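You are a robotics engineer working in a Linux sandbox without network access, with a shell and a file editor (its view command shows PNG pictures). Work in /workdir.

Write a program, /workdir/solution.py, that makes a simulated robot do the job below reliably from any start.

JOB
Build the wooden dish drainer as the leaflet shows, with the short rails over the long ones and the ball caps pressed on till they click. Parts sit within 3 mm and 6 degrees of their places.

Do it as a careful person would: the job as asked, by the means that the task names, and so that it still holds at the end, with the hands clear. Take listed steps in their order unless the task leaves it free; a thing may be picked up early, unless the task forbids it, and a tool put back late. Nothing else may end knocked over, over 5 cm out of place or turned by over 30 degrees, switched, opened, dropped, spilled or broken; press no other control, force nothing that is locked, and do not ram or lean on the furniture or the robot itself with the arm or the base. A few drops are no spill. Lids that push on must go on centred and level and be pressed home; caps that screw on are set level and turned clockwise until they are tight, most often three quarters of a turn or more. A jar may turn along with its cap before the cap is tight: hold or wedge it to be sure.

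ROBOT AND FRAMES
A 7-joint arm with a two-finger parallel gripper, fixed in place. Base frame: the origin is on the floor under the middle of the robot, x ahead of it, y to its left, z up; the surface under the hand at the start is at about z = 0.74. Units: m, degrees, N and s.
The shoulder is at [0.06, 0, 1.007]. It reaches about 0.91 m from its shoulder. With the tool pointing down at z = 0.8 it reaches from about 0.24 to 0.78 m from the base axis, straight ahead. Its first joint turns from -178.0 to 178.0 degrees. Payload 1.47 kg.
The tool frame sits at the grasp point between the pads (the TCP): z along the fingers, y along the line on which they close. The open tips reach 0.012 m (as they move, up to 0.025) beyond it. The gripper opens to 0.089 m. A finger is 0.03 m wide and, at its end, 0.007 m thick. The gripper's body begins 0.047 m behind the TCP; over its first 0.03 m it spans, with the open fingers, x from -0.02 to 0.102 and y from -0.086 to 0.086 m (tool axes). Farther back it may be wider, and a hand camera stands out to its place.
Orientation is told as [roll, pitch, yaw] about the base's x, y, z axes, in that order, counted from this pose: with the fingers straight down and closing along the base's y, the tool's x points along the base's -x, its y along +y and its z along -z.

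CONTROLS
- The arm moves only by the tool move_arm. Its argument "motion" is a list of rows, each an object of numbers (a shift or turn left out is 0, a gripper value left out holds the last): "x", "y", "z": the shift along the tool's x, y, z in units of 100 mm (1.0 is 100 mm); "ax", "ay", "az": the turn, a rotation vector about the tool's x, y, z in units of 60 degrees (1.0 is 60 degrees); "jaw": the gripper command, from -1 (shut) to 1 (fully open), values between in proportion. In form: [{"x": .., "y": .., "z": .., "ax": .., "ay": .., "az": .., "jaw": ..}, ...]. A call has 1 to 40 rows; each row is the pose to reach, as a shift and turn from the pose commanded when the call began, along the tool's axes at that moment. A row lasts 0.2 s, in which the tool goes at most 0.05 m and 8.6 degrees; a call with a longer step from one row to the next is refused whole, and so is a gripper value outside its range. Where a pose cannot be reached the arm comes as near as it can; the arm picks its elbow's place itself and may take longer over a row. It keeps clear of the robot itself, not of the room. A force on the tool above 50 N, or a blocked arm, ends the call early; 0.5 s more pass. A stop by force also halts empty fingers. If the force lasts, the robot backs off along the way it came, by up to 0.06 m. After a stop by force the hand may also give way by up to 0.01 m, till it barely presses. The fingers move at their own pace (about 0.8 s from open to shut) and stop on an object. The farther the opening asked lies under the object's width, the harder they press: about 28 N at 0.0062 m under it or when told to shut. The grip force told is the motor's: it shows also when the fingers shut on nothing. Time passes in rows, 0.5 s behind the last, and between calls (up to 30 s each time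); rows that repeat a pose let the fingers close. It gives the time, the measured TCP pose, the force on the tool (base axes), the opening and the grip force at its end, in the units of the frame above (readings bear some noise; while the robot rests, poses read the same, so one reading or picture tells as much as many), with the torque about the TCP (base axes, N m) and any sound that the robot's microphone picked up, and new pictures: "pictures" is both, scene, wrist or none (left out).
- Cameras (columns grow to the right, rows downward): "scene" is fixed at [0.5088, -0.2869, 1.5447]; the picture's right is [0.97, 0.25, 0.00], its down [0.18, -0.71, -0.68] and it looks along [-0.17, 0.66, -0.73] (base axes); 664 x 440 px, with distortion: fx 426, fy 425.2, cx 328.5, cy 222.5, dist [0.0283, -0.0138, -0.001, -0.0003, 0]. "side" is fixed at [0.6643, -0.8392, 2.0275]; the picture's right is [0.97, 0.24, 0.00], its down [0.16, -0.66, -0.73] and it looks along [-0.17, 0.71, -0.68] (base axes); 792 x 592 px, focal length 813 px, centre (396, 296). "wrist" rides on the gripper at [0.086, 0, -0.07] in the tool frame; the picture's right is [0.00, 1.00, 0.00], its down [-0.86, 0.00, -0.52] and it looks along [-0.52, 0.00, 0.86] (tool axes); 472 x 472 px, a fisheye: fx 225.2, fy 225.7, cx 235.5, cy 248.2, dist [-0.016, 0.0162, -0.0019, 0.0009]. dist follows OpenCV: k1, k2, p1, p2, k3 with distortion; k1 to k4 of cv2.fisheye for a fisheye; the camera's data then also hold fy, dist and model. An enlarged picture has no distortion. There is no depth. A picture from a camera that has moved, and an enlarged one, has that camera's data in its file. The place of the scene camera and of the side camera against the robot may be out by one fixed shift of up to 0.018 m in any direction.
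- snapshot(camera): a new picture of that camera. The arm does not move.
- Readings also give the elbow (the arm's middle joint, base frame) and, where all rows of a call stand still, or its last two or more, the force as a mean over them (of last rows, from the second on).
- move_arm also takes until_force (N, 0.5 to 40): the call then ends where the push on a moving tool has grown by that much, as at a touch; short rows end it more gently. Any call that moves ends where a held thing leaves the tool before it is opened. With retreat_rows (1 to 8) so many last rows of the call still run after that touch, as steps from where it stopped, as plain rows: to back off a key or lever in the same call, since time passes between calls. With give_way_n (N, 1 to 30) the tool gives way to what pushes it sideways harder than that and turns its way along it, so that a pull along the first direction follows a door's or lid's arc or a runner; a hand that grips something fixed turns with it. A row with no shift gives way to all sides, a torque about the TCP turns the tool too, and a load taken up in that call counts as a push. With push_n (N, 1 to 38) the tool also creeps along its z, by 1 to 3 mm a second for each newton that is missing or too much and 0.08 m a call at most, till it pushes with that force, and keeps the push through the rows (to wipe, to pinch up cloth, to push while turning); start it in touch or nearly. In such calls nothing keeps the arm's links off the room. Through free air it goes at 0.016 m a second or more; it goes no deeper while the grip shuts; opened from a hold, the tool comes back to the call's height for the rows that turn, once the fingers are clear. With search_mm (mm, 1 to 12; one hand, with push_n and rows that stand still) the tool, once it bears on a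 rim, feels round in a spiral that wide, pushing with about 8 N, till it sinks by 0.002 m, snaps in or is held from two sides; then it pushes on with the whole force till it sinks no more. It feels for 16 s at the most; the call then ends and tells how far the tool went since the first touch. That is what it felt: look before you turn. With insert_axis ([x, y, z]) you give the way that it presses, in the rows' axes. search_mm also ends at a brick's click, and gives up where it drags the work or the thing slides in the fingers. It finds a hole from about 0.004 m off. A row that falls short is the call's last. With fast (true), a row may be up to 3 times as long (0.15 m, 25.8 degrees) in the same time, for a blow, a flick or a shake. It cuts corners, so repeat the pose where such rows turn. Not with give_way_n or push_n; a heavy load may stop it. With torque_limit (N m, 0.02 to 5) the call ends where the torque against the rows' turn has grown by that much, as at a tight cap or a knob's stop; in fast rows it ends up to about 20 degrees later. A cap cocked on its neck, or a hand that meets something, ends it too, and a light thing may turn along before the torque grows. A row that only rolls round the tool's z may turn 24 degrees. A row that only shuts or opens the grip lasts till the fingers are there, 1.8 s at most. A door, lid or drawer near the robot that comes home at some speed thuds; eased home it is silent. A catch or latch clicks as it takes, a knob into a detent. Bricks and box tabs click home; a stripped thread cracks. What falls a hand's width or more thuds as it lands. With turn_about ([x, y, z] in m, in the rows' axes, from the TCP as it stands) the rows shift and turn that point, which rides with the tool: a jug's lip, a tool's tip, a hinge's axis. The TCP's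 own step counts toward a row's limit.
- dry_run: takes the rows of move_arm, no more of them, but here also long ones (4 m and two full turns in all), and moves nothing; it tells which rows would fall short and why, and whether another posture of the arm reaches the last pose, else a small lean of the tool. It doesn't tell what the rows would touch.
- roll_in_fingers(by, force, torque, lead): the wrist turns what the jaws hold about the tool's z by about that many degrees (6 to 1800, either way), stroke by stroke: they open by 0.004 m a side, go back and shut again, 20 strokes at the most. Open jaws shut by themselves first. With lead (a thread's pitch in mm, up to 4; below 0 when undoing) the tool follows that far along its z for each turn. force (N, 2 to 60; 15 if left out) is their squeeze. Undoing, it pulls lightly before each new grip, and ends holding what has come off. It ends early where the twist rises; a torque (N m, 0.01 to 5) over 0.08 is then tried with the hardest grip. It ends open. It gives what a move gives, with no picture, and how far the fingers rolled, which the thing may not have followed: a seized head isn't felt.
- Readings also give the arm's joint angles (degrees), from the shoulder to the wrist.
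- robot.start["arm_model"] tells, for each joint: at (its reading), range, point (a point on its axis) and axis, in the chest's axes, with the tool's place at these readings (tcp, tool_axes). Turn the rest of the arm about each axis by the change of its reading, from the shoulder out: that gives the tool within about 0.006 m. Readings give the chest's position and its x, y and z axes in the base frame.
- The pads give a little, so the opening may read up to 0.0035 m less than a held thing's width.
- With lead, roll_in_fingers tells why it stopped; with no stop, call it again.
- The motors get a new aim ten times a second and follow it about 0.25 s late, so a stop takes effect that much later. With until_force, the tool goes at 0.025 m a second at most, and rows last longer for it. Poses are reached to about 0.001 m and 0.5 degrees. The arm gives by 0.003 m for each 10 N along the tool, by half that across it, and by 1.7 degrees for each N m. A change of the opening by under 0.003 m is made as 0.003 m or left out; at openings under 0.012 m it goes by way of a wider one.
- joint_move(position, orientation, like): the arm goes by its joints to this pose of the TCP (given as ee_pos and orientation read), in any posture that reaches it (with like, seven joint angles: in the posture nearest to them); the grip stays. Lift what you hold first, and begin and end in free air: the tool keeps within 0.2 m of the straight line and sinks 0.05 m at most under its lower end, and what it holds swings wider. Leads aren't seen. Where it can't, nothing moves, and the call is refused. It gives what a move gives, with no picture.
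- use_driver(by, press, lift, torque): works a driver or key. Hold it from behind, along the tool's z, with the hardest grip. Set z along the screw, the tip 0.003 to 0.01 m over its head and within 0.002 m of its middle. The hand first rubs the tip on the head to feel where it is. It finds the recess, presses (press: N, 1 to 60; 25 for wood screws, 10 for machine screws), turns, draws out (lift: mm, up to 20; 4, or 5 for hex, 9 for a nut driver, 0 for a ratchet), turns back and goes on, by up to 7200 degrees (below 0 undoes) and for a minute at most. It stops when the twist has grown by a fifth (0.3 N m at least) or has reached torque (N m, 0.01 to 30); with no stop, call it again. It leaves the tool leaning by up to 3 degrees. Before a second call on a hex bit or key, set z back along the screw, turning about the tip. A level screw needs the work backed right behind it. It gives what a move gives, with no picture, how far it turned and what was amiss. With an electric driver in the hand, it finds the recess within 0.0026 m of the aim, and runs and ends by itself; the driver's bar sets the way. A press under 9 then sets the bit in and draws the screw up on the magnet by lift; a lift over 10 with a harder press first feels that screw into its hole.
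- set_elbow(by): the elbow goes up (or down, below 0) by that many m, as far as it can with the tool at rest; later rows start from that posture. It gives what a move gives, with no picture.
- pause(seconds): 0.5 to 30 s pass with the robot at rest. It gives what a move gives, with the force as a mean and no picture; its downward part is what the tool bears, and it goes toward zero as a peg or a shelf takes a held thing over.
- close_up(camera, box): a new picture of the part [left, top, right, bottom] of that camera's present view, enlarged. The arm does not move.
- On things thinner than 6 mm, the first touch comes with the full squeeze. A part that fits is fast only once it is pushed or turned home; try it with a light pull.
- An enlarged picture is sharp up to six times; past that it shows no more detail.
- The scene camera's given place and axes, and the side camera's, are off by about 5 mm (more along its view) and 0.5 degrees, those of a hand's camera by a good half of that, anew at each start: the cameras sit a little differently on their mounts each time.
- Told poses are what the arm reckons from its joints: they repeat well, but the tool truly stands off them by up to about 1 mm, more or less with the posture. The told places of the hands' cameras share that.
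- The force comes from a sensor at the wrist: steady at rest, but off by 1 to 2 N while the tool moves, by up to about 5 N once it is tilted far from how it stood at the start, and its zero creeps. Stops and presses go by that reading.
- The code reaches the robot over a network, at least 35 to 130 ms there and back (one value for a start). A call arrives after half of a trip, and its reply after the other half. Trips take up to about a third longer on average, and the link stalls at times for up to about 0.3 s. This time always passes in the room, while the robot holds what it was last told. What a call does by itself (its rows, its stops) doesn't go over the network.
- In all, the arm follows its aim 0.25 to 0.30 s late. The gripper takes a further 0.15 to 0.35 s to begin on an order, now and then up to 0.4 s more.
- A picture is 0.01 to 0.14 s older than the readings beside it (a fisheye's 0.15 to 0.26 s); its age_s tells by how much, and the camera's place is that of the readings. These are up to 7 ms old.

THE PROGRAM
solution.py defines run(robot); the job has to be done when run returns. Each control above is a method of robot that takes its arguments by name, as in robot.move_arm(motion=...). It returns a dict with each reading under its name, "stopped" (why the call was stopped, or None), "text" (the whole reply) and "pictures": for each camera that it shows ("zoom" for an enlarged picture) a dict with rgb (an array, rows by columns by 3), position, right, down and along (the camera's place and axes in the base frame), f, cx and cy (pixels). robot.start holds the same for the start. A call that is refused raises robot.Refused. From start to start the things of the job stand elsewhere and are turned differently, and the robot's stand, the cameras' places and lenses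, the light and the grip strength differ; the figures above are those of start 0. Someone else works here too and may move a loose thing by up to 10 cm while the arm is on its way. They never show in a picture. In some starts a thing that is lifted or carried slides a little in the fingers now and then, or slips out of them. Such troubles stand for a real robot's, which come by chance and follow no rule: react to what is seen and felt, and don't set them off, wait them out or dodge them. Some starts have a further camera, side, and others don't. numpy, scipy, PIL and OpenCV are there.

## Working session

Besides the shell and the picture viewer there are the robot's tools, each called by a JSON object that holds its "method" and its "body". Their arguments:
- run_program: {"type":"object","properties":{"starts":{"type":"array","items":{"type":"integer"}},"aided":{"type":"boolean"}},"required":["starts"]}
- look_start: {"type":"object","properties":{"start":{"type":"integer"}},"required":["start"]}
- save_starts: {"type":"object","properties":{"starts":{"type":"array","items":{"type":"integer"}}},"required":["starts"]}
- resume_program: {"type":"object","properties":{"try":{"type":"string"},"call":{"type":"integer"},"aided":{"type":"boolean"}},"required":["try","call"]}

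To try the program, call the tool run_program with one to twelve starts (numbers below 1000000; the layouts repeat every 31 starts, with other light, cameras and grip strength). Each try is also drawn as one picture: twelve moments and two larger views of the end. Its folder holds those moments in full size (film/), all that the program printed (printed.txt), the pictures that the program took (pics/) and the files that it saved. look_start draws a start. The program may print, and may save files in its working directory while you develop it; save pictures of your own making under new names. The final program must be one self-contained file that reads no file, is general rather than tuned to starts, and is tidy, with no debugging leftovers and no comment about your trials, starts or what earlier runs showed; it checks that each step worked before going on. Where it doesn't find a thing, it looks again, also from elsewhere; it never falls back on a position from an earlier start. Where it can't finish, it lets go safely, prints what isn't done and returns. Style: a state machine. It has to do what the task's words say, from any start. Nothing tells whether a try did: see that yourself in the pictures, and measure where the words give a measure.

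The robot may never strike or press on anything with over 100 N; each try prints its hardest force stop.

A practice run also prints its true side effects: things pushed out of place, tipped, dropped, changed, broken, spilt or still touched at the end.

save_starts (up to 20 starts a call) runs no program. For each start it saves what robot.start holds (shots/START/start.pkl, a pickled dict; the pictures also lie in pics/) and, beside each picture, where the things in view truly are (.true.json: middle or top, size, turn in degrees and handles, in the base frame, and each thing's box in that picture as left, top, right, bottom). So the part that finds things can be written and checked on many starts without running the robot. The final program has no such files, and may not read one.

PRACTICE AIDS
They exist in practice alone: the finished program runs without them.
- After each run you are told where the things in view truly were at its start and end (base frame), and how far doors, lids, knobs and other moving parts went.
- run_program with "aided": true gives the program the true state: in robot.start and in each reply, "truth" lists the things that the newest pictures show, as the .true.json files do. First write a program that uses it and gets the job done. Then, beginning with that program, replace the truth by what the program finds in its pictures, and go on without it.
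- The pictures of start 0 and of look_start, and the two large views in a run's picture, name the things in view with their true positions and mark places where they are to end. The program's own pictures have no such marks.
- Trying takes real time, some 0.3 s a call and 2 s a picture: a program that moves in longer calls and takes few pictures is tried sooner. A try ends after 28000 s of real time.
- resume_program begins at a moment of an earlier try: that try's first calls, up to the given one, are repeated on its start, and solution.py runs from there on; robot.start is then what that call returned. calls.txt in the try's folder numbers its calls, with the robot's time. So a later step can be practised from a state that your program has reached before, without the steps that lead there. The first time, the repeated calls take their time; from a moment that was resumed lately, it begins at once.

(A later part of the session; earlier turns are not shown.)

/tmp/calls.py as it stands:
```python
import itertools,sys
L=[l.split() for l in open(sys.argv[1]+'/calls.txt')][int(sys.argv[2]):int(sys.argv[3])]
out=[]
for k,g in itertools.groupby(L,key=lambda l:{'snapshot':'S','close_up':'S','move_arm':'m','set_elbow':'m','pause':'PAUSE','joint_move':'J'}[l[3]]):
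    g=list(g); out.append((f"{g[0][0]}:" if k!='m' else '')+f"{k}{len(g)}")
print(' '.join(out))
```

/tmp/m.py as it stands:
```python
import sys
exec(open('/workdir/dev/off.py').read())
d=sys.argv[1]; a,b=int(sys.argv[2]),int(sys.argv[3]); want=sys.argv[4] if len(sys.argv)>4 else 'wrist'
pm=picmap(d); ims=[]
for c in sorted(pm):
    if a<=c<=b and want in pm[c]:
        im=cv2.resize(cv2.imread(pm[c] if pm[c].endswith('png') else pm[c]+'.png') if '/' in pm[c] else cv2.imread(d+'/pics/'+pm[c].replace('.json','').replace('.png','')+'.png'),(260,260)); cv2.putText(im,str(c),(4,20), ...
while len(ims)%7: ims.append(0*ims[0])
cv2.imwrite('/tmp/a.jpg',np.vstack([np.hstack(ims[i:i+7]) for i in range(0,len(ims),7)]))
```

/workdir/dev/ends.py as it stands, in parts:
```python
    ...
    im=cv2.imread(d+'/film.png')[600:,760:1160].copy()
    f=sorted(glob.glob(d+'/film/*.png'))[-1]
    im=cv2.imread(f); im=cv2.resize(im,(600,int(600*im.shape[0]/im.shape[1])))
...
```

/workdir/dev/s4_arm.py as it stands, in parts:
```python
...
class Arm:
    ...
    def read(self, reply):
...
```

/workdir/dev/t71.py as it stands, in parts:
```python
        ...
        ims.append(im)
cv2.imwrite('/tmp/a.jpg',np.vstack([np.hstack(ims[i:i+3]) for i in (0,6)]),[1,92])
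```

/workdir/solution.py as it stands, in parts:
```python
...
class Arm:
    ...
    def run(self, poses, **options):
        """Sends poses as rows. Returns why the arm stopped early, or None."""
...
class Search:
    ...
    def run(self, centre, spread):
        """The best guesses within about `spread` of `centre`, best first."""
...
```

{"method": "run_program", "body": {"starts": [260,261,263,264,266,267,269,272,275,278]}}

```text
start 260: the program ran to its end; ended at 946 s after 505 calls; force stops 0; side effects: none; picture: runs/064_start260/film.png
truly, at the start (base frame, m): drilled drainer board middle [0.443, 0.459, 0.752], turned -39.0 degrees; plate peg middle [0.569, 0.223, 0.807], turned -45.0 degrees; plate peg middle [0.619, 0.173, 0.807], turned -45.0 degrees; plate peg middle [0.668, 0.124, 0.807], turned -45.0 degrees; plate peg middle [0.612, 0.265, 0.807], turned -45.0 degrees; plate peg middle [0.661, 0.216, 0.807], turned -45.0 degrees; plate peg middle [0.711, 0.166, 0.807], turned -45.0 degrees; corner post middle [0.656, 0.334, 0.8], turned -45.0 degrees; corner post middle [0.697, 0.293, 0.8], turned -45.0 degrees; corner post middle [0.738, 0.252, 0.8], turned -45.0 degrees; corner post middle [0.779, 0.211, 0.8], turned -45.0 degrees; long rail middle [0.102, 0.681, 0.767], turned 49.0 degrees; short rail middle [0.144, 0.645, 0.767], turned 49.0 degrees; long rail middle [0.187, 0.608, 0.767], turned 49.0 degrees; short rail middle [0.229, 0.571, 0.767], turned 49.0 degrees; cutlery pot middle [0.566, 0.083, 0.807], turned 67.0 degrees
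truly, at the end (base frame, m): drilled drainer board middle [0.443, 0.459, 0.752], turned -39.0 degrees; plate peg middle [0.433, 0.518, 0.801], turned 36.0 degrees; plate peg middle [0.349, 0.483, 0.801], turned 6.0 degrees; plate peg middle [0.418, 0.428, 0.801], turned 52.0 degrees; plate peg middle [0.399, 0.545, 0.801], turned -24.0 degrees; plate peg middle [0.468, 0.49, 0.801], turned 51.0 degrees; plate peg middle [0.383, 0.455, 0.801], turned 52.0 degrees; corner post middle [0.404, 0.622, 0.794], turned 51.0 degrees; corner post middle [0.61, 0.457, 0.794], turned 21.0 degrees; corner post middle [0.276, 0.462, 0.794], turned 21.0 degrees; corner post middle [0.482, 0.297, 0.794], turned -83.0 degrees; long rail middle [0.379, 0.38, 0.815], turned 141.0 degrees; short rail middle [0.547, 0.377, 0.825], turned 51.0 degrees; long rail middle [0.507, 0.54, 0.815], turned -39.0 degrees; short rail middle [0.34, 0.542, 0.825], turned 51.0 degrees; cutlery pot middle [0.5, 0.414, 0.801], turned 13.0 degrees
The dish drainer is built.

start 261: the program ran to its end; ended at 1092 s after 581 calls; force stops 0; side effects: none; picture: runs/064_start261/film.png
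truly, at the start (base frame, m): drilled drainer board middle [0.51, 0.0, 0.752], turned -90.0 degrees; plate peg middle [0.46, -0.245, 0.807], turned -90.0 degrees; plate peg middle [0.46, -0.315, 0.807], turned -90.0 degrees; plate peg middle [0.46, -0.385, 0.807], turned -90.0 degrees; plate peg middle [0.52, -0.245, 0.807], turned -90.0 degrees; plate peg middle [0.52, -0.315, 0.807], turned -90.0 degrees; plate peg middle [0.52, -0.385, 0.807], turned -90.0 degrees; corner post middle [0.6, -0.228, 0.8], turned -90.0 degrees; corner post middle [0.6, -0.286, 0.8], turned -90.0 degrees; corner post middle [0.6, -0.344, 0.8], turned -90.0 degrees; corner post middle [0.6, -0.402, 0.8], turned -90.0 degrees; long rail middle [0.475, 0.406, 0.767], turned 8.0 degrees; short rail middle [0.483, 0.351, 0.767], turned 8.0 degrees; long rail middle [0.491, 0.295, 0.767], turned 8.0 degrees; short rail middle [0.499, 0.24, 0.767], turned 8.0 degrees; cutlery pot middle [0.37, -0.375, 0.807], turned -90.0 degrees
truly, at the end (base frame, m): drilled drainer board middle [0.51, 0.0, 0.752], turned -90.0 degrees; plate peg middle [0.55, 0.044, 0.801], turned 0.0 degrees; plate peg middle [0.47, 0.088, 0.801], turned -8.0 degrees; plate peg middle [0.47, 0.0, 0.801], turned 15.0 degrees; plate peg middle [0.55, 0.088, 0.801], turned -45.0 degrees; plate peg middle [0.55, 0.0, 0.801], turned -120.0 degrees; plate peg middle [0.47, 0.044, 0.801], turned -6.0 degrees; corner post middle [0.612, 0.132, 0.794], turned 1.0 degrees; corner post middle [0.612, -0.132, 0.794], turned -31.0 degrees; corner post middle [0.408, 0.132, 0.794], turned 0.0 degrees; corner post middle [0.408, -0.132, 0.794], turned -75.0 degrees; long rail middle [0.408, 0.0, 0.815], turned -90.0 degrees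; short rail middle [0.51, -0.132, 0.825], turned 0.0 degrees; long rail middle [0.613, 0.0, 0.815], turned -90.0 degrees; short rail middle [0.51, 0.132, 0.825], turned 0.0 degrees; cutlery pot middle [0.51, -0.072, 0.801], turned -135.0 degrees
The dish drainer is built.

start 263: the program ran to its end; ended at 1005 s after 542 calls; force stops 0; side effects: none; picture: runs/064_start263/film.png
truly, at the start (base frame, m): drilled drainer board middle [0.394, 0.454, 0.752], turned -39.0 degrees; plate peg middle [0.534, 0.258, 0.807], turned -45.0 degrees; plate peg middle [0.583, 0.208, 0.807], turned -45.0 degrees; plate peg middle [0.633, 0.159, 0.807], turned -45.0 degrees; plate peg middle [0.576, 0.3, 0.807], turned -45.0 degrees; plate peg middle [0.626, 0.251, 0.807], turned -45.0 degrees; plate peg middle [0.675, 0.201, 0.807], turned -45.0 degrees; corner post middle [0.621, 0.369, 0.8], turned -45.0 degrees; corner post middle [0.662, 0.328, 0.8], turned -45.0 degrees; corner post middle [0.703, 0.287, 0.8], turned -45.0 degrees; corner post middle [0.744, 0.246, 0.8], turned -45.0 degrees; long rail middle [0.121, 0.735, 0.767], turned 46.0 degrees; short rail middle [0.161, 0.696, 0.767], turned 46.0 degrees; long rail middle [0.201, 0.657, 0.767], turned 46.0 degrees; short rail middle [0.242, 0.618, 0.767], turned 46.0 degrees; cutlery pot middle [0.551, 0.125, 0.807], turned -99.0 degrees
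truly, at the end (base frame, m): drilled drainer board middle [0.394, 0.454, 0.752], turned -39.0 degrees; plate peg middle [0.386, 0.513, 0.801], turned 36.0 degrees; plate peg middle [0.301, 0.479, 0.801], turned 6.0 degrees; plate peg middle [0.369, 0.423, 0.801], turned 51.0 degrees; plate peg middle [0.351, 0.541, 0.801], turned -10.0 degrees; plate peg middle [0.42, 0.485, 0.801], turned 35.0 degrees; plate peg middle [0.335, 0.451, 0.801], turned 53.0 degrees; corner post middle [0.357, 0.617, 0.794], turned 54.0 degrees; corner post middle [0.561, 0.45, 0.794], turned 22.0 degrees; corner post middle [0.228, 0.459, 0.794], turned 52.0 degrees; corner post middle [0.432, 0.292, 0.794], turned -22.0 degrees; long rail middle [0.33, 0.376, 0.815], turned 141.0 degrees; short rail middle [0.497, 0.37, 0.825], turned 51.0 degrees; long rail middle [0.459, 0.534, 0.815], turned 141.0 degrees; short rail middle [0.292, 0.538, 0.825], turned 51.0 degrees; cutlery pot middle [0.45, 0.409, 0.801], turned -154.0 degrees
The dish drainer is built.

start 264: the program ran to its end; ended at 958 s after 520 calls; force stops 0; side effects: none; picture: runs/064_start264/film.png
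truly, at the start (base frame, m): drilled drainer board middle [0.488, 0.05, 0.752], turned -92.0 degrees; plate peg middle [0.41, -0.195, 0.807], turned -90.0 degrees; plate peg middle [0.41, -0.265, 0.807], turned -90.0 degrees; plate peg middle [0.41, -0.335, 0.807], turned -90.0 degrees; plate peg middle [0.47, -0.195, 0.807], turned -90.0 degrees; plate peg middle [0.47, -0.265, 0.807], turned -90.0 degrees; plate peg middle [0.47, -0.335, 0.807], turned -90.0 degrees; corner post middle [0.55, -0.178, 0.8], turned -90.0 degrees; corner post middle [0.55, -0.236, 0.8], turned -90.0 degrees; corner post middle [0.55, -0.294, 0.8], turned -90.0 degrees; corner post middle [0.55, -0.352, 0.8], turned -90.0 degrees; long rail middle [0.465, 0.49, 0.767], turned 2.0 degrees; short rail middle [0.467, 0.434, 0.767], turned 2.0 degrees; long rail middle [0.468, 0.378, 0.767], turned 2.0 degrees; short rail middle [0.47, 0.322, 0.767], turned 2.0 degrees; cutlery pot middle [0.347, -0.276, 0.807], turned 13.0 degrees
truly, at the end (base frame, m): drilled drainer board middle [0.488, 0.05, 0.752], turned -92.0 degrees; plate peg middle [0.529, 0.093, 0.801], turned -2.0 degrees; plate peg middle [0.451, 0.139, 0.801], turned -92.0 degrees; plate peg middle [0.448, 0.051, 0.801], turned 13.0 degrees; plate peg middle [0.531, 0.137, 0.801], turned -47.0 degrees; plate peg middle [0.528, 0.049, 0.801], turned -2.0 degrees; plate peg middle [0.45, 0.095, 0.801], turned -2.0 degrees; corner post middle [0.594, 0.179, 0.794], turned 28.0 degrees; corner post middle [0.587, -0.085, 0.794], turned -16.0 degrees; corner post middle [0.39, 0.185, 0.794], turned 88.0 degrees; corner post middle [0.382, -0.079, 0.794], turned -76.0 degrees; long rail middle [0.386, 0.053, 0.815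], turned 88.0 degrees; short rail middle [0.484, -0.082, 0.825], turned -2.0 degrees; long rail middle [0.591, 0.047, 0.815], turned -92.0 degrees; short rail middle [0.492, 0.182, 0.825], turned -2.0 degrees; cutlery pot middle [0.486, -0.022, 0.801], turned -37.0 degrees
The dish drainer is built.

start 266: the program ran to its end; ended at 1257 s after 609 calls; force stops 0; side effects: none; picture: runs/064_start266/film.png
truly, at the start (base frame, m): drilled drainer board middle [0.446, 0.418, 0.752], turned -44.0 degrees; plate peg middle [0.569, 0.223, 0.807], turned -45.0 degrees; plate peg middle [0.619, 0.173, 0.807], turned -45.0 degrees; plate peg middle [0.668, 0.124, 0.807], turned -45.0 degrees; plate peg middle [0.612, 0.265, 0.807], turned -45.0 degrees; plate peg middle [0.661, 0.216, 0.807], turned -45.0 degrees; plate peg middle [0.711, 0.166, 0.807], turned -45.0 degrees; corner post middle [0.656, 0.334, 0.8], turned -45.0 degrees; corner post middle [0.697, 0.293, 0.8], turned -45.0 degrees; corner post middle [0.738, 0.252, 0.8], turned -45.0 degrees; corner post middle [0.779, 0.211, 0.8], turned -45.0 degrees; long rail middle [0.124, 0.743, 0.767], turned 45.0 degrees; short rail middle [0.164, 0.703, 0.767], turned 45.0 degrees; long rail middle [0.203, 0.663, 0.767], turned 45.0 degrees; short rail middle [0.242, 0.623, 0.767], turned 45.0 degrees; cutlery pot middle [0.598, 0.067, 0.807], turned -45.0 degrees
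truly, at the end (base frame, m): drilled drainer board middle [0.446, 0.418, 0.752], turned -44.0 degrees; plate peg middle [0.442, 0.477, 0.801], turned 31.0 degrees; plate peg middle [0.355, 0.45, 0.801], turned 1.0 degrees; plate peg middle [0.418, 0.389, 0.801], turned 46.0 degrees; plate peg middle [0.41, 0.508, 0.801], turned -14.0 degrees; plate peg middle [0.474, 0.446, 0.801], turned 49.0 degrees; plate peg middle [0.387, 0.419, 0.801], turned 46.0 degrees; corner post middle [0.422, 0.583, 0.794], turned 50.0 degrees; corner post middle [0.612, 0.4, 0.794], turned 16.0 degrees; corner post middle [0.28, 0.436, 0.794], turned 16.0 degrees; corner post middle [0.471, 0.253, 0.794], turned 32.0 degrees; long rail middle [0.376, 0.345, 0.815], turned 136.0 degrees; short rail middle [0.541, 0.326, 0.825], turned 46.0 degrees; long rail middle [0.517, 0.492, 0.815], turned 136.0 degrees; short rail middle [0.351, 0.509, 0.825], turned 46.0 degrees; cutlery pot middle [0.498, 0.368, 0.801], turned -89.0 degrees
The dish drainer is built.

start 267: the program ran to its end; ended at 969 s after 531 calls; force stops 0; side effects: none; picture: runs/064_start267/film.png
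truly, at the start (base frame, m): drilled drainer board middle [0.519, 0.017, 0.752], turned -86.0 degrees; plate peg middle [0.46, -0.245, 0.807], turned -90.0 degrees; plate peg middle [0.46, -0.315, 0.807], turned -90.0 degrees; plate peg middle [0.46, -0.385, 0.807], turned -90.0 degrees; plate peg middle [0.52, -0.245, 0.807], turned -90.0 degrees; plate peg middle [0.52, -0.315, 0.807], turned -90.0 degrees; plate peg middle [0.52, -0.385, 0.807], turned -90.0 degrees; corner post middle [0.6, -0.228, 0.8], turned -90.0 degrees; corner post middle [0.6, -0.286, 0.8], turned -90.0 degrees; corner post middle [0.6, -0.344, 0.8], turned -90.0 degrees; corner post middle [0.6, -0.402, 0.8], turned -90.0 degrees; long rail middle [0.479, 0.409, 0.767], turned 5.0 degrees; short rail middle [0.484, 0.353, 0.767], turned 5.0 degrees; long rail middle [0.489, 0.297, 0.767], turned 5.0 degrees; short rail middle [0.494, 0.241, 0.767], turned 5.0 degrees; cutlery pot middle [0.37, -0.375, 0.807], turned -90.0 degrees
truly, at the end (base frame, m): drilled drainer board middle [0.519, 0.017, 0.752], turned -86.0 degrees; plate peg middle [0.556, 0.064, 0.801], turned 4.0 degrees; plate peg middle [0.473, 0.102, 0.801], turned 101.0 degrees; plate peg middle [0.479, 0.014, 0.801], turned -116.0 degrees; plate peg middle [0.552, 0.108, 0.801], turned -40.0 degrees; plate peg middle [0.559, 0.02, 0.801], turned 4.0 degrees; plate peg middle [0.476, 0.058, 0.801], turned 5.0 degrees; corner post middle [0.612, 0.156, 0.794], turned 5.0 degrees; corner post middle [0.63, -0.108, 0.794], turned -27.0 degrees; corner post middle [0.408, 0.142, 0.794], turned 5.0 degrees; corner post middle [0.427, -0.122, 0.794], turned -71.0 degrees; long rail middle [0.418, 0.01, 0.815], turned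 -86.0 degrees; short rail middle [0.528, -0.115, 0.825], turned 4.0 degrees; long rail middle [0.621, 0.025, 0.815], turned -86.0 degrees; short rail middle [0.51, 0.149, 0.825], turned 4.0 degrees; cutlery pot middle [0.523, -0.055, 0.801], turned -132.0 degrees
The dish drainer is built.

start 269: the program ran to its end; ended at 1083 s after 571 calls; force stops 0; side effects: none; picture: runs/064_start269/film.png
truly, at the start (base frame, m): drilled drainer board middle [0.379, 0.52, 0.752], turned -44.0 degrees; plate peg middle [0.499, 0.293, 0.807], turned -45.0 degrees; plate peg middle [0.548, 0.244, 0.807], turned -45.0 degrees; plate peg middle [0.598, 0.194, 0.807], turned -45.0 degrees; plate peg middle [0.541, 0.336, 0.807], turned -45.0 degrees; plate peg middle [0.59, 0.286, 0.807], turned -45.0 degrees; plate peg middle [0.64, 0.237, 0.807], turned -45.0 degrees; corner post middle [0.586, 0.404, 0.8], turned -45.0 degrees; corner post middle [0.627, 0.363, 0.8], turned -45.0 degrees; corner post middle [0.668, 0.322, 0.8], turned -45.0 degrees; corner post middle [0.709, 0.281, 0.8], turned -45.0 degrees; long rail middle [0.031, 0.775, 0.767], turned 44.0 degrees; short rail middle [0.07, 0.734, 0.767], turned 44.0 degrees; long rail middle [0.109, 0.694, 0.767], turned 44.0 degrees; short rail middle [0.147, 0.653, 0.767], turned 44.0 degrees; cutlery pot middle [0.527, 0.138, 0.807], turned -45.0 degrees
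truly, at the end (base frame, m): drilled drainer board middle [0.379, 0.52, 0.752], turned -44.0 degrees; plate peg middle [0.375, 0.579, 0.801], turned 32.0 degrees; plate peg middle [0.288, 0.552, 0.801], turned -14.0 degrees; plate peg middle [0.351, 0.491, 0.801], turned 46.0 degrees; plate peg middle [0.343, 0.61, 0.801], turned -14.0 degrees; plate peg middle [0.406, 0.549, 0.801], turned 31.0 degrees; plate peg middle [0.32, 0.521, 0.801], turned 46.0 degrees; corner post middle [0.354, 0.685, 0.794], turned 47.0 degrees; corner post middle [0.545, 0.503, 0.794], turned 32.0 degrees; corner post middle [0.213, 0.537, 0.794], turned 47.0 degrees; corner post middle [0.404, 0.355, 0.794], turned -29.0 degrees; long rail middle [0.309, 0.447, 0.815], turned 136.0 degrees; short rail middle [0.475, 0.429, 0.825], turned -134.0 degrees; long rail middle [0.45, 0.595, 0.815], turned 137.0 degrees; short rail middle [0.284, 0.611, 0.825], turned 46.0 degrees; cutlery pot middle [0.431, 0.472, 0.801], turned 76.0 degrees
The dish drainer is built.

start 272: the program ran to its end; ended at 990 s after 525 calls; force stops 0; side effects: none; picture: runs/064_start272/film.png
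truly, at the start (base frame, m): drilled drainer board middle [0.441, 0.38, 0.752], turned -44.0 degrees; plate peg middle [0.569, 0.152, 0.807], turned -45.0 degrees; plate peg middle [0.619, 0.102, 0.807], turned -45.0 degrees; plate peg middle [0.668, 0.053, 0.807], turned -45.0 degrees; plate peg middle [0.612, 0.194, 0.807], turned -45.0 degrees; plate peg middle [0.661, 0.145, 0.807], turned -45.0 degrees; plate peg middle [0.711, 0.095, 0.807], turned -45.0 degrees; corner post middle [0.656, 0.263, 0.8], turned -45.0 degrees; corner post middle [0.697, 0.222, 0.8], turned -45.0 degrees; corner post middle [0.738, 0.181, 0.8], turned -45.0 degrees; corner post middle [0.779, 0.14, 0.8], turned -45.0 degrees; long rail middle [0.095, 0.644, 0.767], turned 56.0 degrees; short rail middle [0.141, 0.613, 0.767], turned 56.0 degrees; long rail middle [0.187, 0.581, 0.767], turned 56.0 degrees; short rail middle [0.233, 0.549, 0.767], turned 56.0 degrees; cutlery pot middle [0.572, 0.012, 0.807], turned -148.0 degrees
truly, at the end (base frame, m): drilled drainer board middle [0.441, 0.38, 0.752], turned -44.0 degrees; plate peg middle [0.437, 0.439, 0.801], turned 46.0 degrees; plate peg middle [0.35, 0.412, 0.801], turned 1.0 degrees; plate peg middle [0.413, 0.351, 0.801], turned -59.0 degrees; plate peg middle [0.406, 0.47, 0.801], turned 1.0 degrees; plate peg middle [0.469, 0.408, 0.801], turned -74.0 degrees; plate peg middle [0.382, 0.382, 0.801], turned 46.0 degrees; corner post middle [0.418, 0.545, 0.794], turned 76.0 degrees; corner post middle [0.607, 0.361, 0.794], turned 15.0 degrees; corner post middle [0.275, 0.399, 0.794], turned 46.0 degrees; corner post middle [0.464, 0.215, 0.794], turned -89.0 degrees; long rail middle [0.37, 0.307, 0.815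], turned 136.0 degrees; short rail middle [0.536, 0.287, 0.825], turned 45.0 degrees; long rail middle [0.512, 0.453, 0.815], turned -44.0 degrees; short rail middle [0.346, 0.472, 0.825], turned 46.0 degrees; cutlery pot middle [0.492, 0.329, 0.801], turned 167.0 degrees
The dish drainer is built.

start 275: the program ran to its end; ended at 905 s after 510 calls; force stops 0; side effects: none; picture: runs/064_start275/film.png
truly, at the start (base frame, m): drilled drainer board middle [0.428, 0.361, 0.752], turned -48.0 degrees; plate peg middle [0.569, 0.152, 0.807], turned -45.0 degrees; plate peg middle [0.619, 0.102, 0.807], turned -45.0 degrees; plate peg middle [0.668, 0.053, 0.807], turned -45.0 degrees; plate peg middle [0.612, 0.194, 0.807], turned -45.0 degrees; plate peg middle [0.661, 0.145, 0.807], turned -45.0 degrees; plate peg middle [0.711, 0.095, 0.807], turned -45.0 degrees; corner post middle [0.656, 0.263, 0.8], turned -45.0 degrees; corner post middle [0.697, 0.222, 0.8], turned -45.0 degrees; corner post middle [0.738, 0.181, 0.8], turned -45.0 degrees; corner post middle [0.779, 0.14, 0.8], turned -45.0 degrees; long rail middle [0.145, 0.636, 0.767], turned 44.0 degrees; short rail middle [0.184, 0.596, 0.767], turned 44.0 degrees; long rail middle [0.222, 0.555, 0.767], turned 44.0 degrees; short rail middle [0.261, 0.515, 0.767], turned 44.0 degrees; cutlery pot middle [0.598, -0.004, 0.807], turned -45.0 degrees
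truly, at the end (base frame, m): drilled drainer board middle [0.427, 0.361, 0.752], turned -49.0 degrees; plate peg middle [0.428, 0.42, 0.801], turned 42.0 degrees; plate peg middle [0.339, 0.4, 0.801], turned -4.0 degrees; plate peg middle [0.397, 0.334, 0.801], turned 56.0 degrees; plate peg middle [0.399, 0.453, 0.801], turned -3.0 degrees; plate peg middle [0.457, 0.387, 0.801], turned 42.0 degrees; plate peg middle [0.368, 0.367, 0.801], turned 42.0 degrees; corner post middle [0.417, 0.528, 0.794], turned 42.0 degrees; corner post middle [0.591, 0.33, 0.794], turned 11.0 degrees; corner post middle [0.263, 0.393, 0.794], turned -16.0 degrees; corner post middle [0.438, 0.195, 0.794], turned -89.0 degrees; long rail middle [0.351, 0.294, 0.815], turned -49.0 degrees; short rail middle [0.515, 0.262, 0.825], turned 41.0 degrees; long rail middle [0.504, 0.429, 0.815], turned -49.0 degrees; short rail middle [0.34, 0.46, 0.825], turned 41.0 degrees; cutlery pot middle [0.474, 0.307, 0.801], turned -94.0 degrees
The dish drainer is built.

start 278: the program ran to its end; ended at 1065 s after 552 calls; force stops 0; side effects: none; picture: runs/064_start278/film.png
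truly, at the start (base frame, m): drilled drainer board middle [0.425, -0.057, 0.752], turned -88.0 degrees; plate peg middle [0.41, -0.295, 0.807], turned -90.0 degrees; plate peg middle [0.41, -0.365, 0.807], turned -90.0 degrees; plate peg middle [0.41, -0.435, 0.807], turned -90.0 degrees; plate peg middle [0.47, -0.295, 0.807], turned -90.0 degrees; plate peg middle [0.47, -0.365, 0.807], turned -90.0 degrees; plate peg middle [0.47, -0.435, 0.807], turned -90.0 degrees; corner post middle [0.55, -0.278, 0.8], turned -90.0 degrees; corner post middle [0.55, -0.336, 0.8], turned -90.0 degrees; corner post middle [0.55, -0.394, 0.8], turned -90.0 degrees; corner post middle [0.55, -0.452, 0.8], turned -90.0 degrees; long rail middle [0.433, 0.379, 0.767], turned -5.0 degrees; short rail middle [0.427, 0.323, 0.767], turned -5.0 degrees; long rail middle [0.422, 0.268, 0.767], turned -5.0 degrees; short rail middle [0.417, 0.212, 0.767], turned -5.0 degrees; cutlery pot middle [0.32, -0.425, 0.807], turned -90.0 degrees
truly, at the end (base frame, m): drilled drainer board middle [0.425, -0.057, 0.752], turned -88.0 degrees; plate peg middle [0.462, 0.032, 0.801], turned -58.0 degrees; plate peg middle [0.465, -0.056, 0.801], turned -118.0 degrees; plate peg middle [0.384, -0.014, 0.801], turned -118.0 degrees; plate peg middle [0.464, -0.012, 0.801], turned -118.0 degrees; plate peg middle [0.382, 0.03, 0.801], turned -43.0 degrees; plate peg middle [0.385, -0.058, 0.801], turned -103.0 degrees; corner post middle [0.524, 0.078, 0.794], turned 5.0 degrees; corner post middle [0.531, -0.186, 0.794], turned -40.0 degrees; corner post middle [0.319, 0.072, 0.794], turned 2.0 degrees; corner post middle [0.327, -0.192, 0.794], turned -73.0 degrees; long rail middle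 [0.324, -0.06, 0.815], turned -88.0 degrees; short rail middle [0.429, -0.189, 0.825], turned 2.0 degrees; long rail middle [0.528, -0.055, 0.815], turned -88.0 degrees; short rail middle [0.421, 0.075, 0.825], turned 2.0 degrees; cutlery pot middle [0.428, -0.129, 0.801], turned -118.0 degrees
The dish drainer is built.
```

```bash
cd /workdir; for r in runs/064_start*; do echo $r $(grep pause $r/calls.txt | cut -d' ' -f1); done; python3 - <<'E'
import glob,cv2,numpy as np
ims=[]
for d in sorted(glob.glob('runs/064_start*')):
    im=cv2.resize(cv2.imread(sorted(glob.glob(d+'/film/*.png'))[-1]),(620,411),interpolation=cv2.INTER_AREA); cv2.putText(im,d[-3:],(4,24),0,.8,(0,255,255),2); ims.append(im)
ims+= [0*ims[0]]*2
cv2.imwrite('/tmp/a.jpg',np.vstack([np.hstack(ims[i:i+3]) for i in range(0,12,3)]),[1,90])
s=open('dev/meas3.py').read()
new='''260:"443 459 -39 433 518 349 483 418 428 399 545 468 490 383 455 404 622 610 457 276 462 482 297 379 380 547 377 507 540 340 542 500 414",
261:"510 0 -90 550 44 470 88 470 0 550 88 550 0 470 44 612 132 612 -132 408 132 408 -132 408 0 510 -132 613 0 510 132 510 -72",
263:"394 454 -39 386 513 301 479 369 423 351 541 420 485 335 451 357 617 561 450 228 459 432 292 330 376 497 370 459 534 292 538 450 409",
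264:"488 50 -92 529 93 451 139 448 51 531 137 528 49 450 95 594 179 587 -85 390 185 382 -79 386 53 484 -82 591 47 492 182 486 -22",
266:"446 418 -44 442 477 355 450 418 389 410 508 474 446 387 419 422 583 612 400 280 436 471 253 376 345 541 326 517 492 351 509 498 368",
267:"519 17 -86 556 64 473 102 479 14 552 108 559 20 476 58 612 156 630 -108 408 142 427 -122 418 10 528 -115 621 25 510 149 523 -55",
269:"379 520 -44 375 579 288 552 351 491 343 610 406 549 320 521 354 685 545 503 213 537 404 355 309 447 475 429 450 595 284 611 431 472",
272:"441 380 -44 437 439 350 412 413 351 406 470 469 408 382 382 418 545 607 361 275 399 464 215 370 307 536 287 512 453 346 472 492 329",
275:"427 361 -49 428 420 339 400 397 334 399 453 457 387 368 367 417 528 591 330 263 393 438 195 351 294 515 262 504 429 340 460 474 307",
278:"425 -57 -88 462 32 465 -56 384 -14 464 -12 382 30 385 -58 524 78 531 -186 319 72 327 -192 324 -60 429 -189 528 -55 421 75 428 -129",
}
S='''
open('dev/meas3.py','w').write(s.replace('}\nS=',new))
E
python3 dev/meas3.py | tail -10
```

```text
runs/064_start260
runs/064_start261 99 100 394 405
runs/064_start263
runs/064_start264 304 317
runs/064_start266 312 313 340 341
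runs/064_start267 85 86
runs/064_start269
runs/064_start272
runs/064_start275
runs/064_start278
260 worst mm: as rounded 1.8  within rounding 1.0
261 worst mm: as rounded 1.0  within rounding 0.9
263 worst mm: as rounded 1.5  within rounding 0.9
264 worst mm: as rounded 1.7  within rounding 0.8
266 worst mm: as rounded 0.9  within rounding 0.9
267 worst mm: as rounded 1.0  within rounding 1.1
269 worst mm: as rounded 2.0  within rounding 1.4
272 worst mm: as rounded 1.3  within rounding 0.8
275 worst mm: as rounded 1.8  within rounding 0.8
278 worst mm: as rounded 1.9  within rounding 1.2
```

View /tmp/a.jpg

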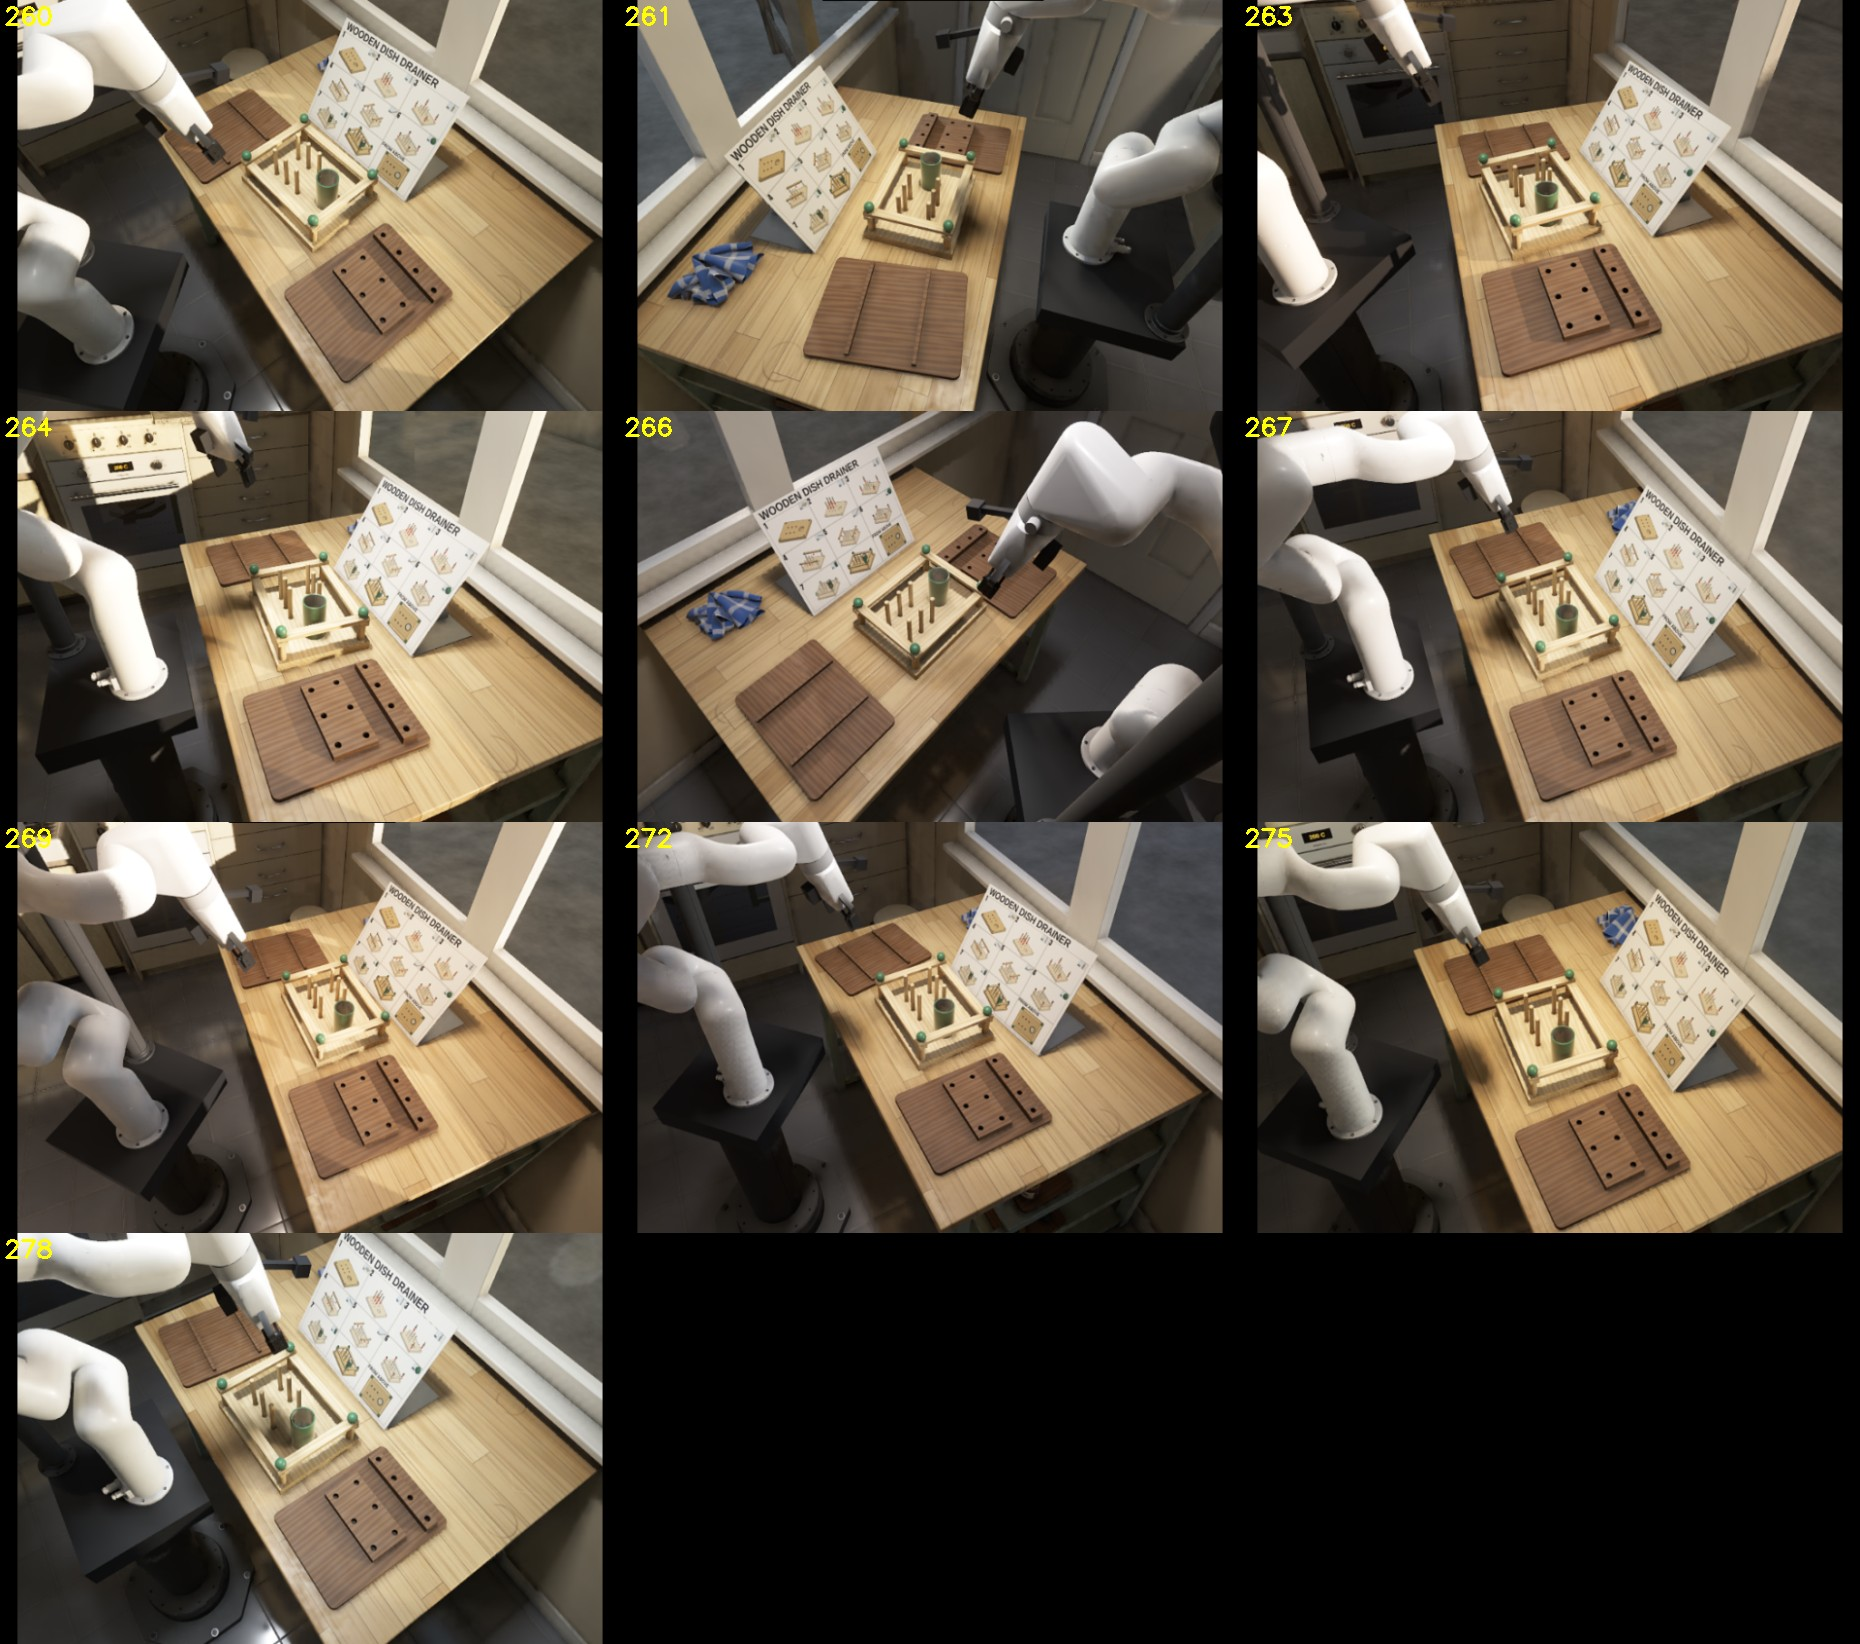

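```bash
cd /workdir; python3 - <<'E'
import subprocess,cv2,numpy as np
rows=[]
for r,a,b,w in (('261',88,125,'wrist'),('261',378,425,'zoom'),('264',288,335,'zoom'),('266',300,340,'wrist'),('266',340,375,'wrist'),('267',74,112,'wrist'),('266',596,610,'wrist')):
    print(r,subprocess.run(['python3','/tmp/calls.py','runs/064_start'+r,str(a),str(b)],capture_output=True,text=True).stdout.strip())
    subprocess.run(['python3','/tmp/m.py','runs/064_start'+r,str(a),str(b),w])
    im=cv2.imread('/tmp/a.jpg'); im=np.hstack([im[i:i+260] for i in range(0,len(im),260)])[:,:260*9]
    im=np.pad(im,((0,0),(0,260*9-im.shape[1]),(0,0))); rows.append(cv2.resize(im,None,fx=.8,fy=.8,interpolation=cv2.INTER_AREA))
cv2.imwrite('/tmp/a.jpg',np.vstack(rows))
E
cmp solution.py final_v6.py && cmp solution.py runs/064_start278/solution.py && python3 dev/lint.py solution.py
```

```text
261 89:S2 m1 92:S2 m5 99:PAUSE2 m2 103:S1 m1 105:S1 m1 107:S1 m1 109:S2 m2 113:S2 m2 117:S2 m1 120:S2 m4
261 379:S1 m1 381:S2 m1 384:S2 m2 388:S2 m4 394:PAUSE1 m2 397:S2 m1 400:S2 m1 403:S2 405:PAUSE1 m3 409:S1 m2 412:S1 m2 415:S1 m1 417:S2 m1 420:S2 m3 425:S1
264 m1 290:S2 m2 294:S2 m2 298:S2 m4 304:PAUSE1 m3 308:S2 m2 312:S2 m1 315:S2 317:PAUSE1 m3 321:S1 m1 323:S1 m1 325:S1 m1 327:S2 m2 331:S2 m1 334:S2
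266 m1 302:S2 m1 305:S2 m5 312:PAUSE2 m2 316:S1 m1 318:S1 m1 320:S1 m1 322:S2 m1 325:S2 m2 329:S2 m2 333:S2 m5 340:PAUSE1
266 341:PAUSE1 m2 344:S1 m1 346:S1 m1 348:S1 m1 350:S2 m1 353:S2 m1 356:S2 m7 365:S2 m1 368:S2 m1 371:S2 m3
267 75:S2 m1 78:S2 m5 85:PAUSE2 m2 89:S1 m1 91:S1 m1 93:S1 m1 95:S2 m1 98:S2 m1 101:S2 m1 104:S2 m7
266 m3 600:S2 m1 603:S1 m1 605:S1 m2 608:S1 m1
```

View /tmp/a.jpg

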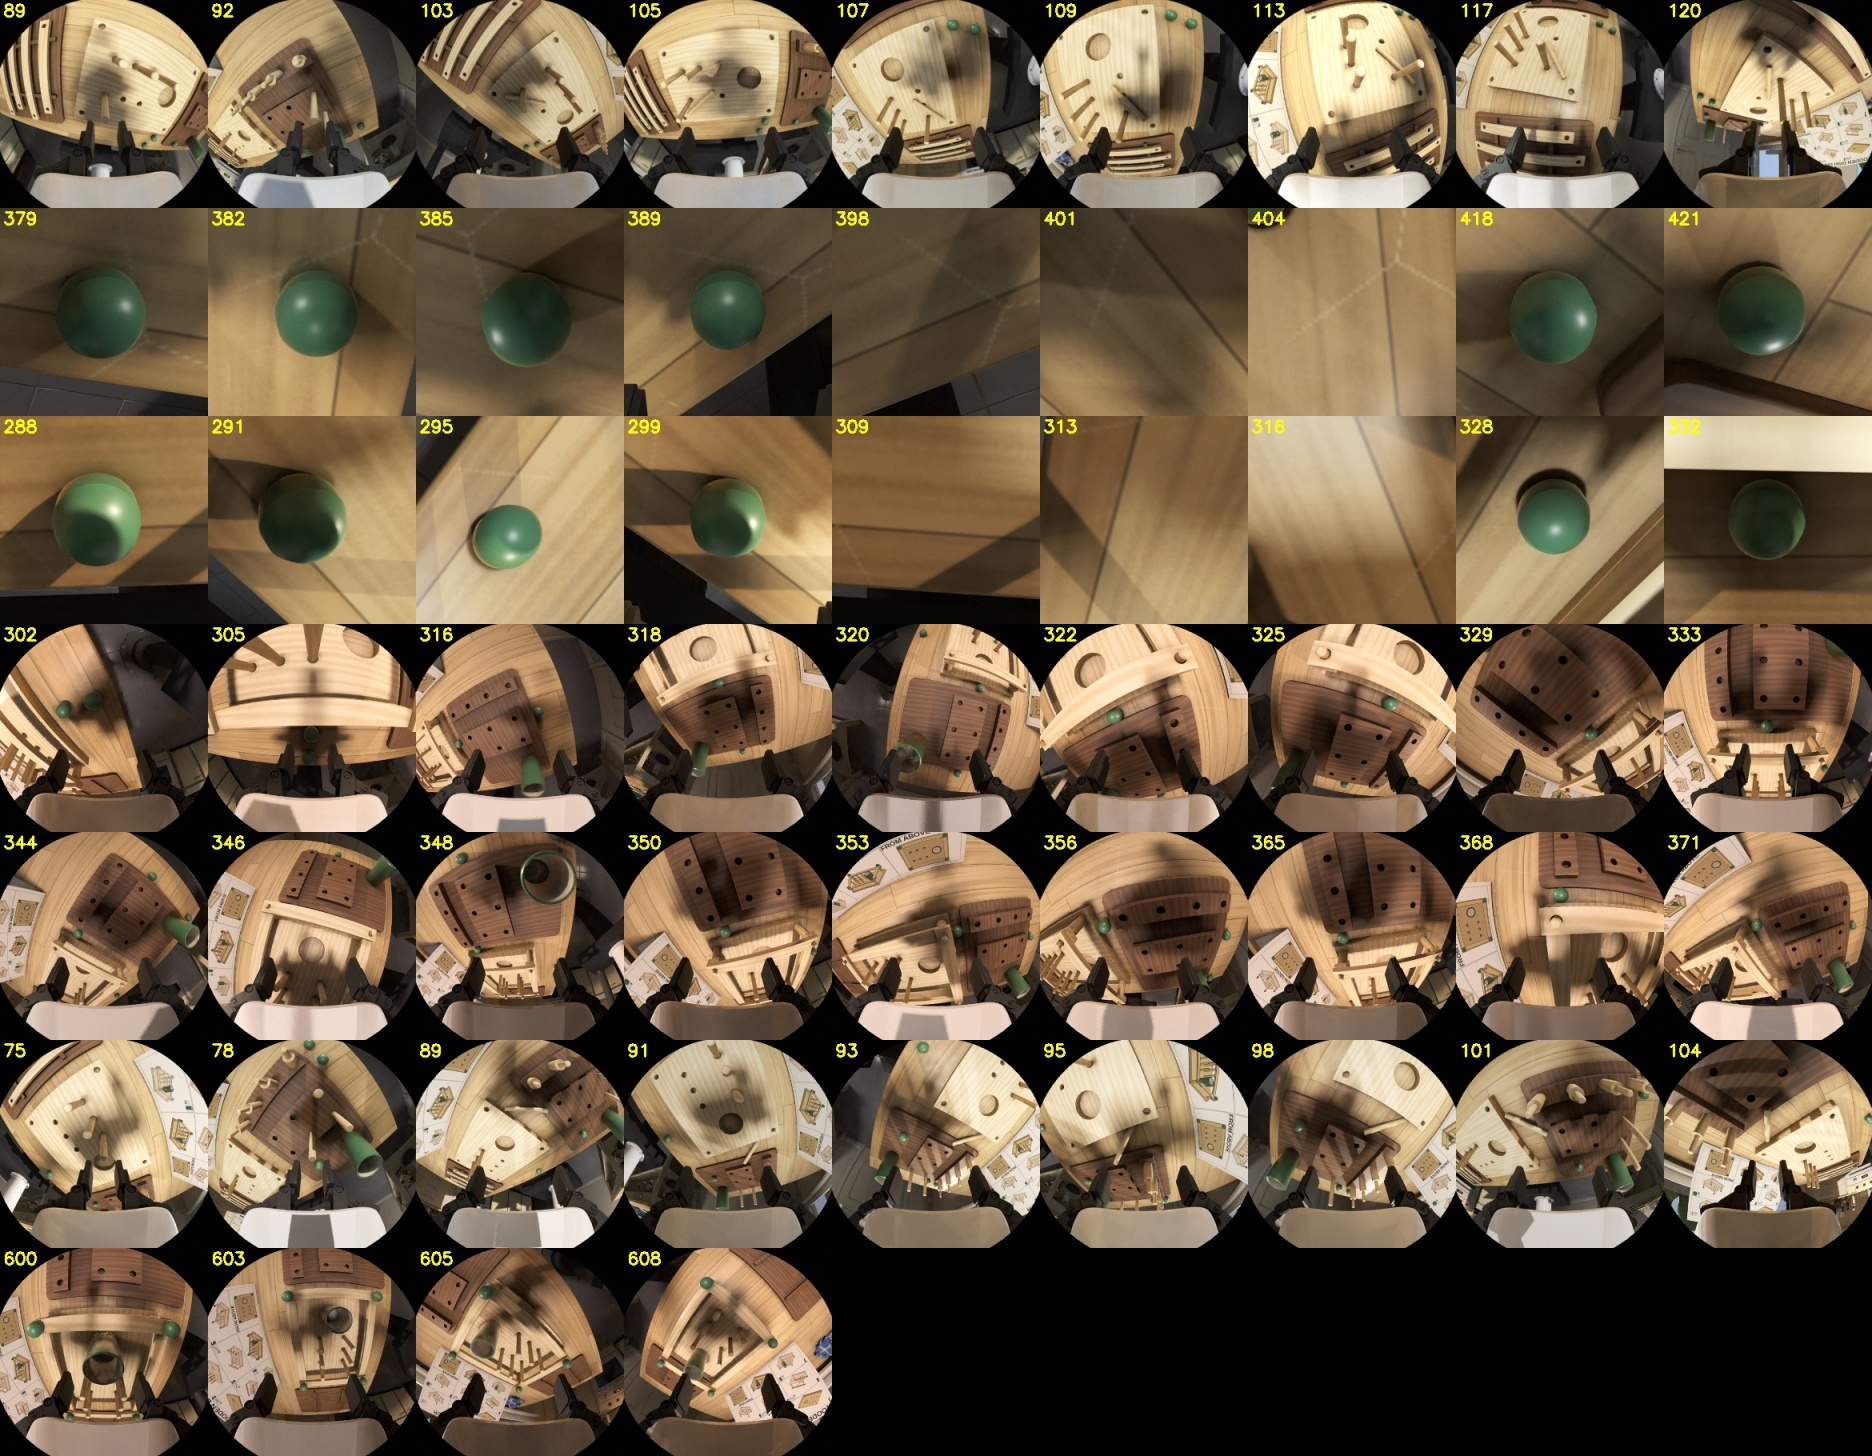

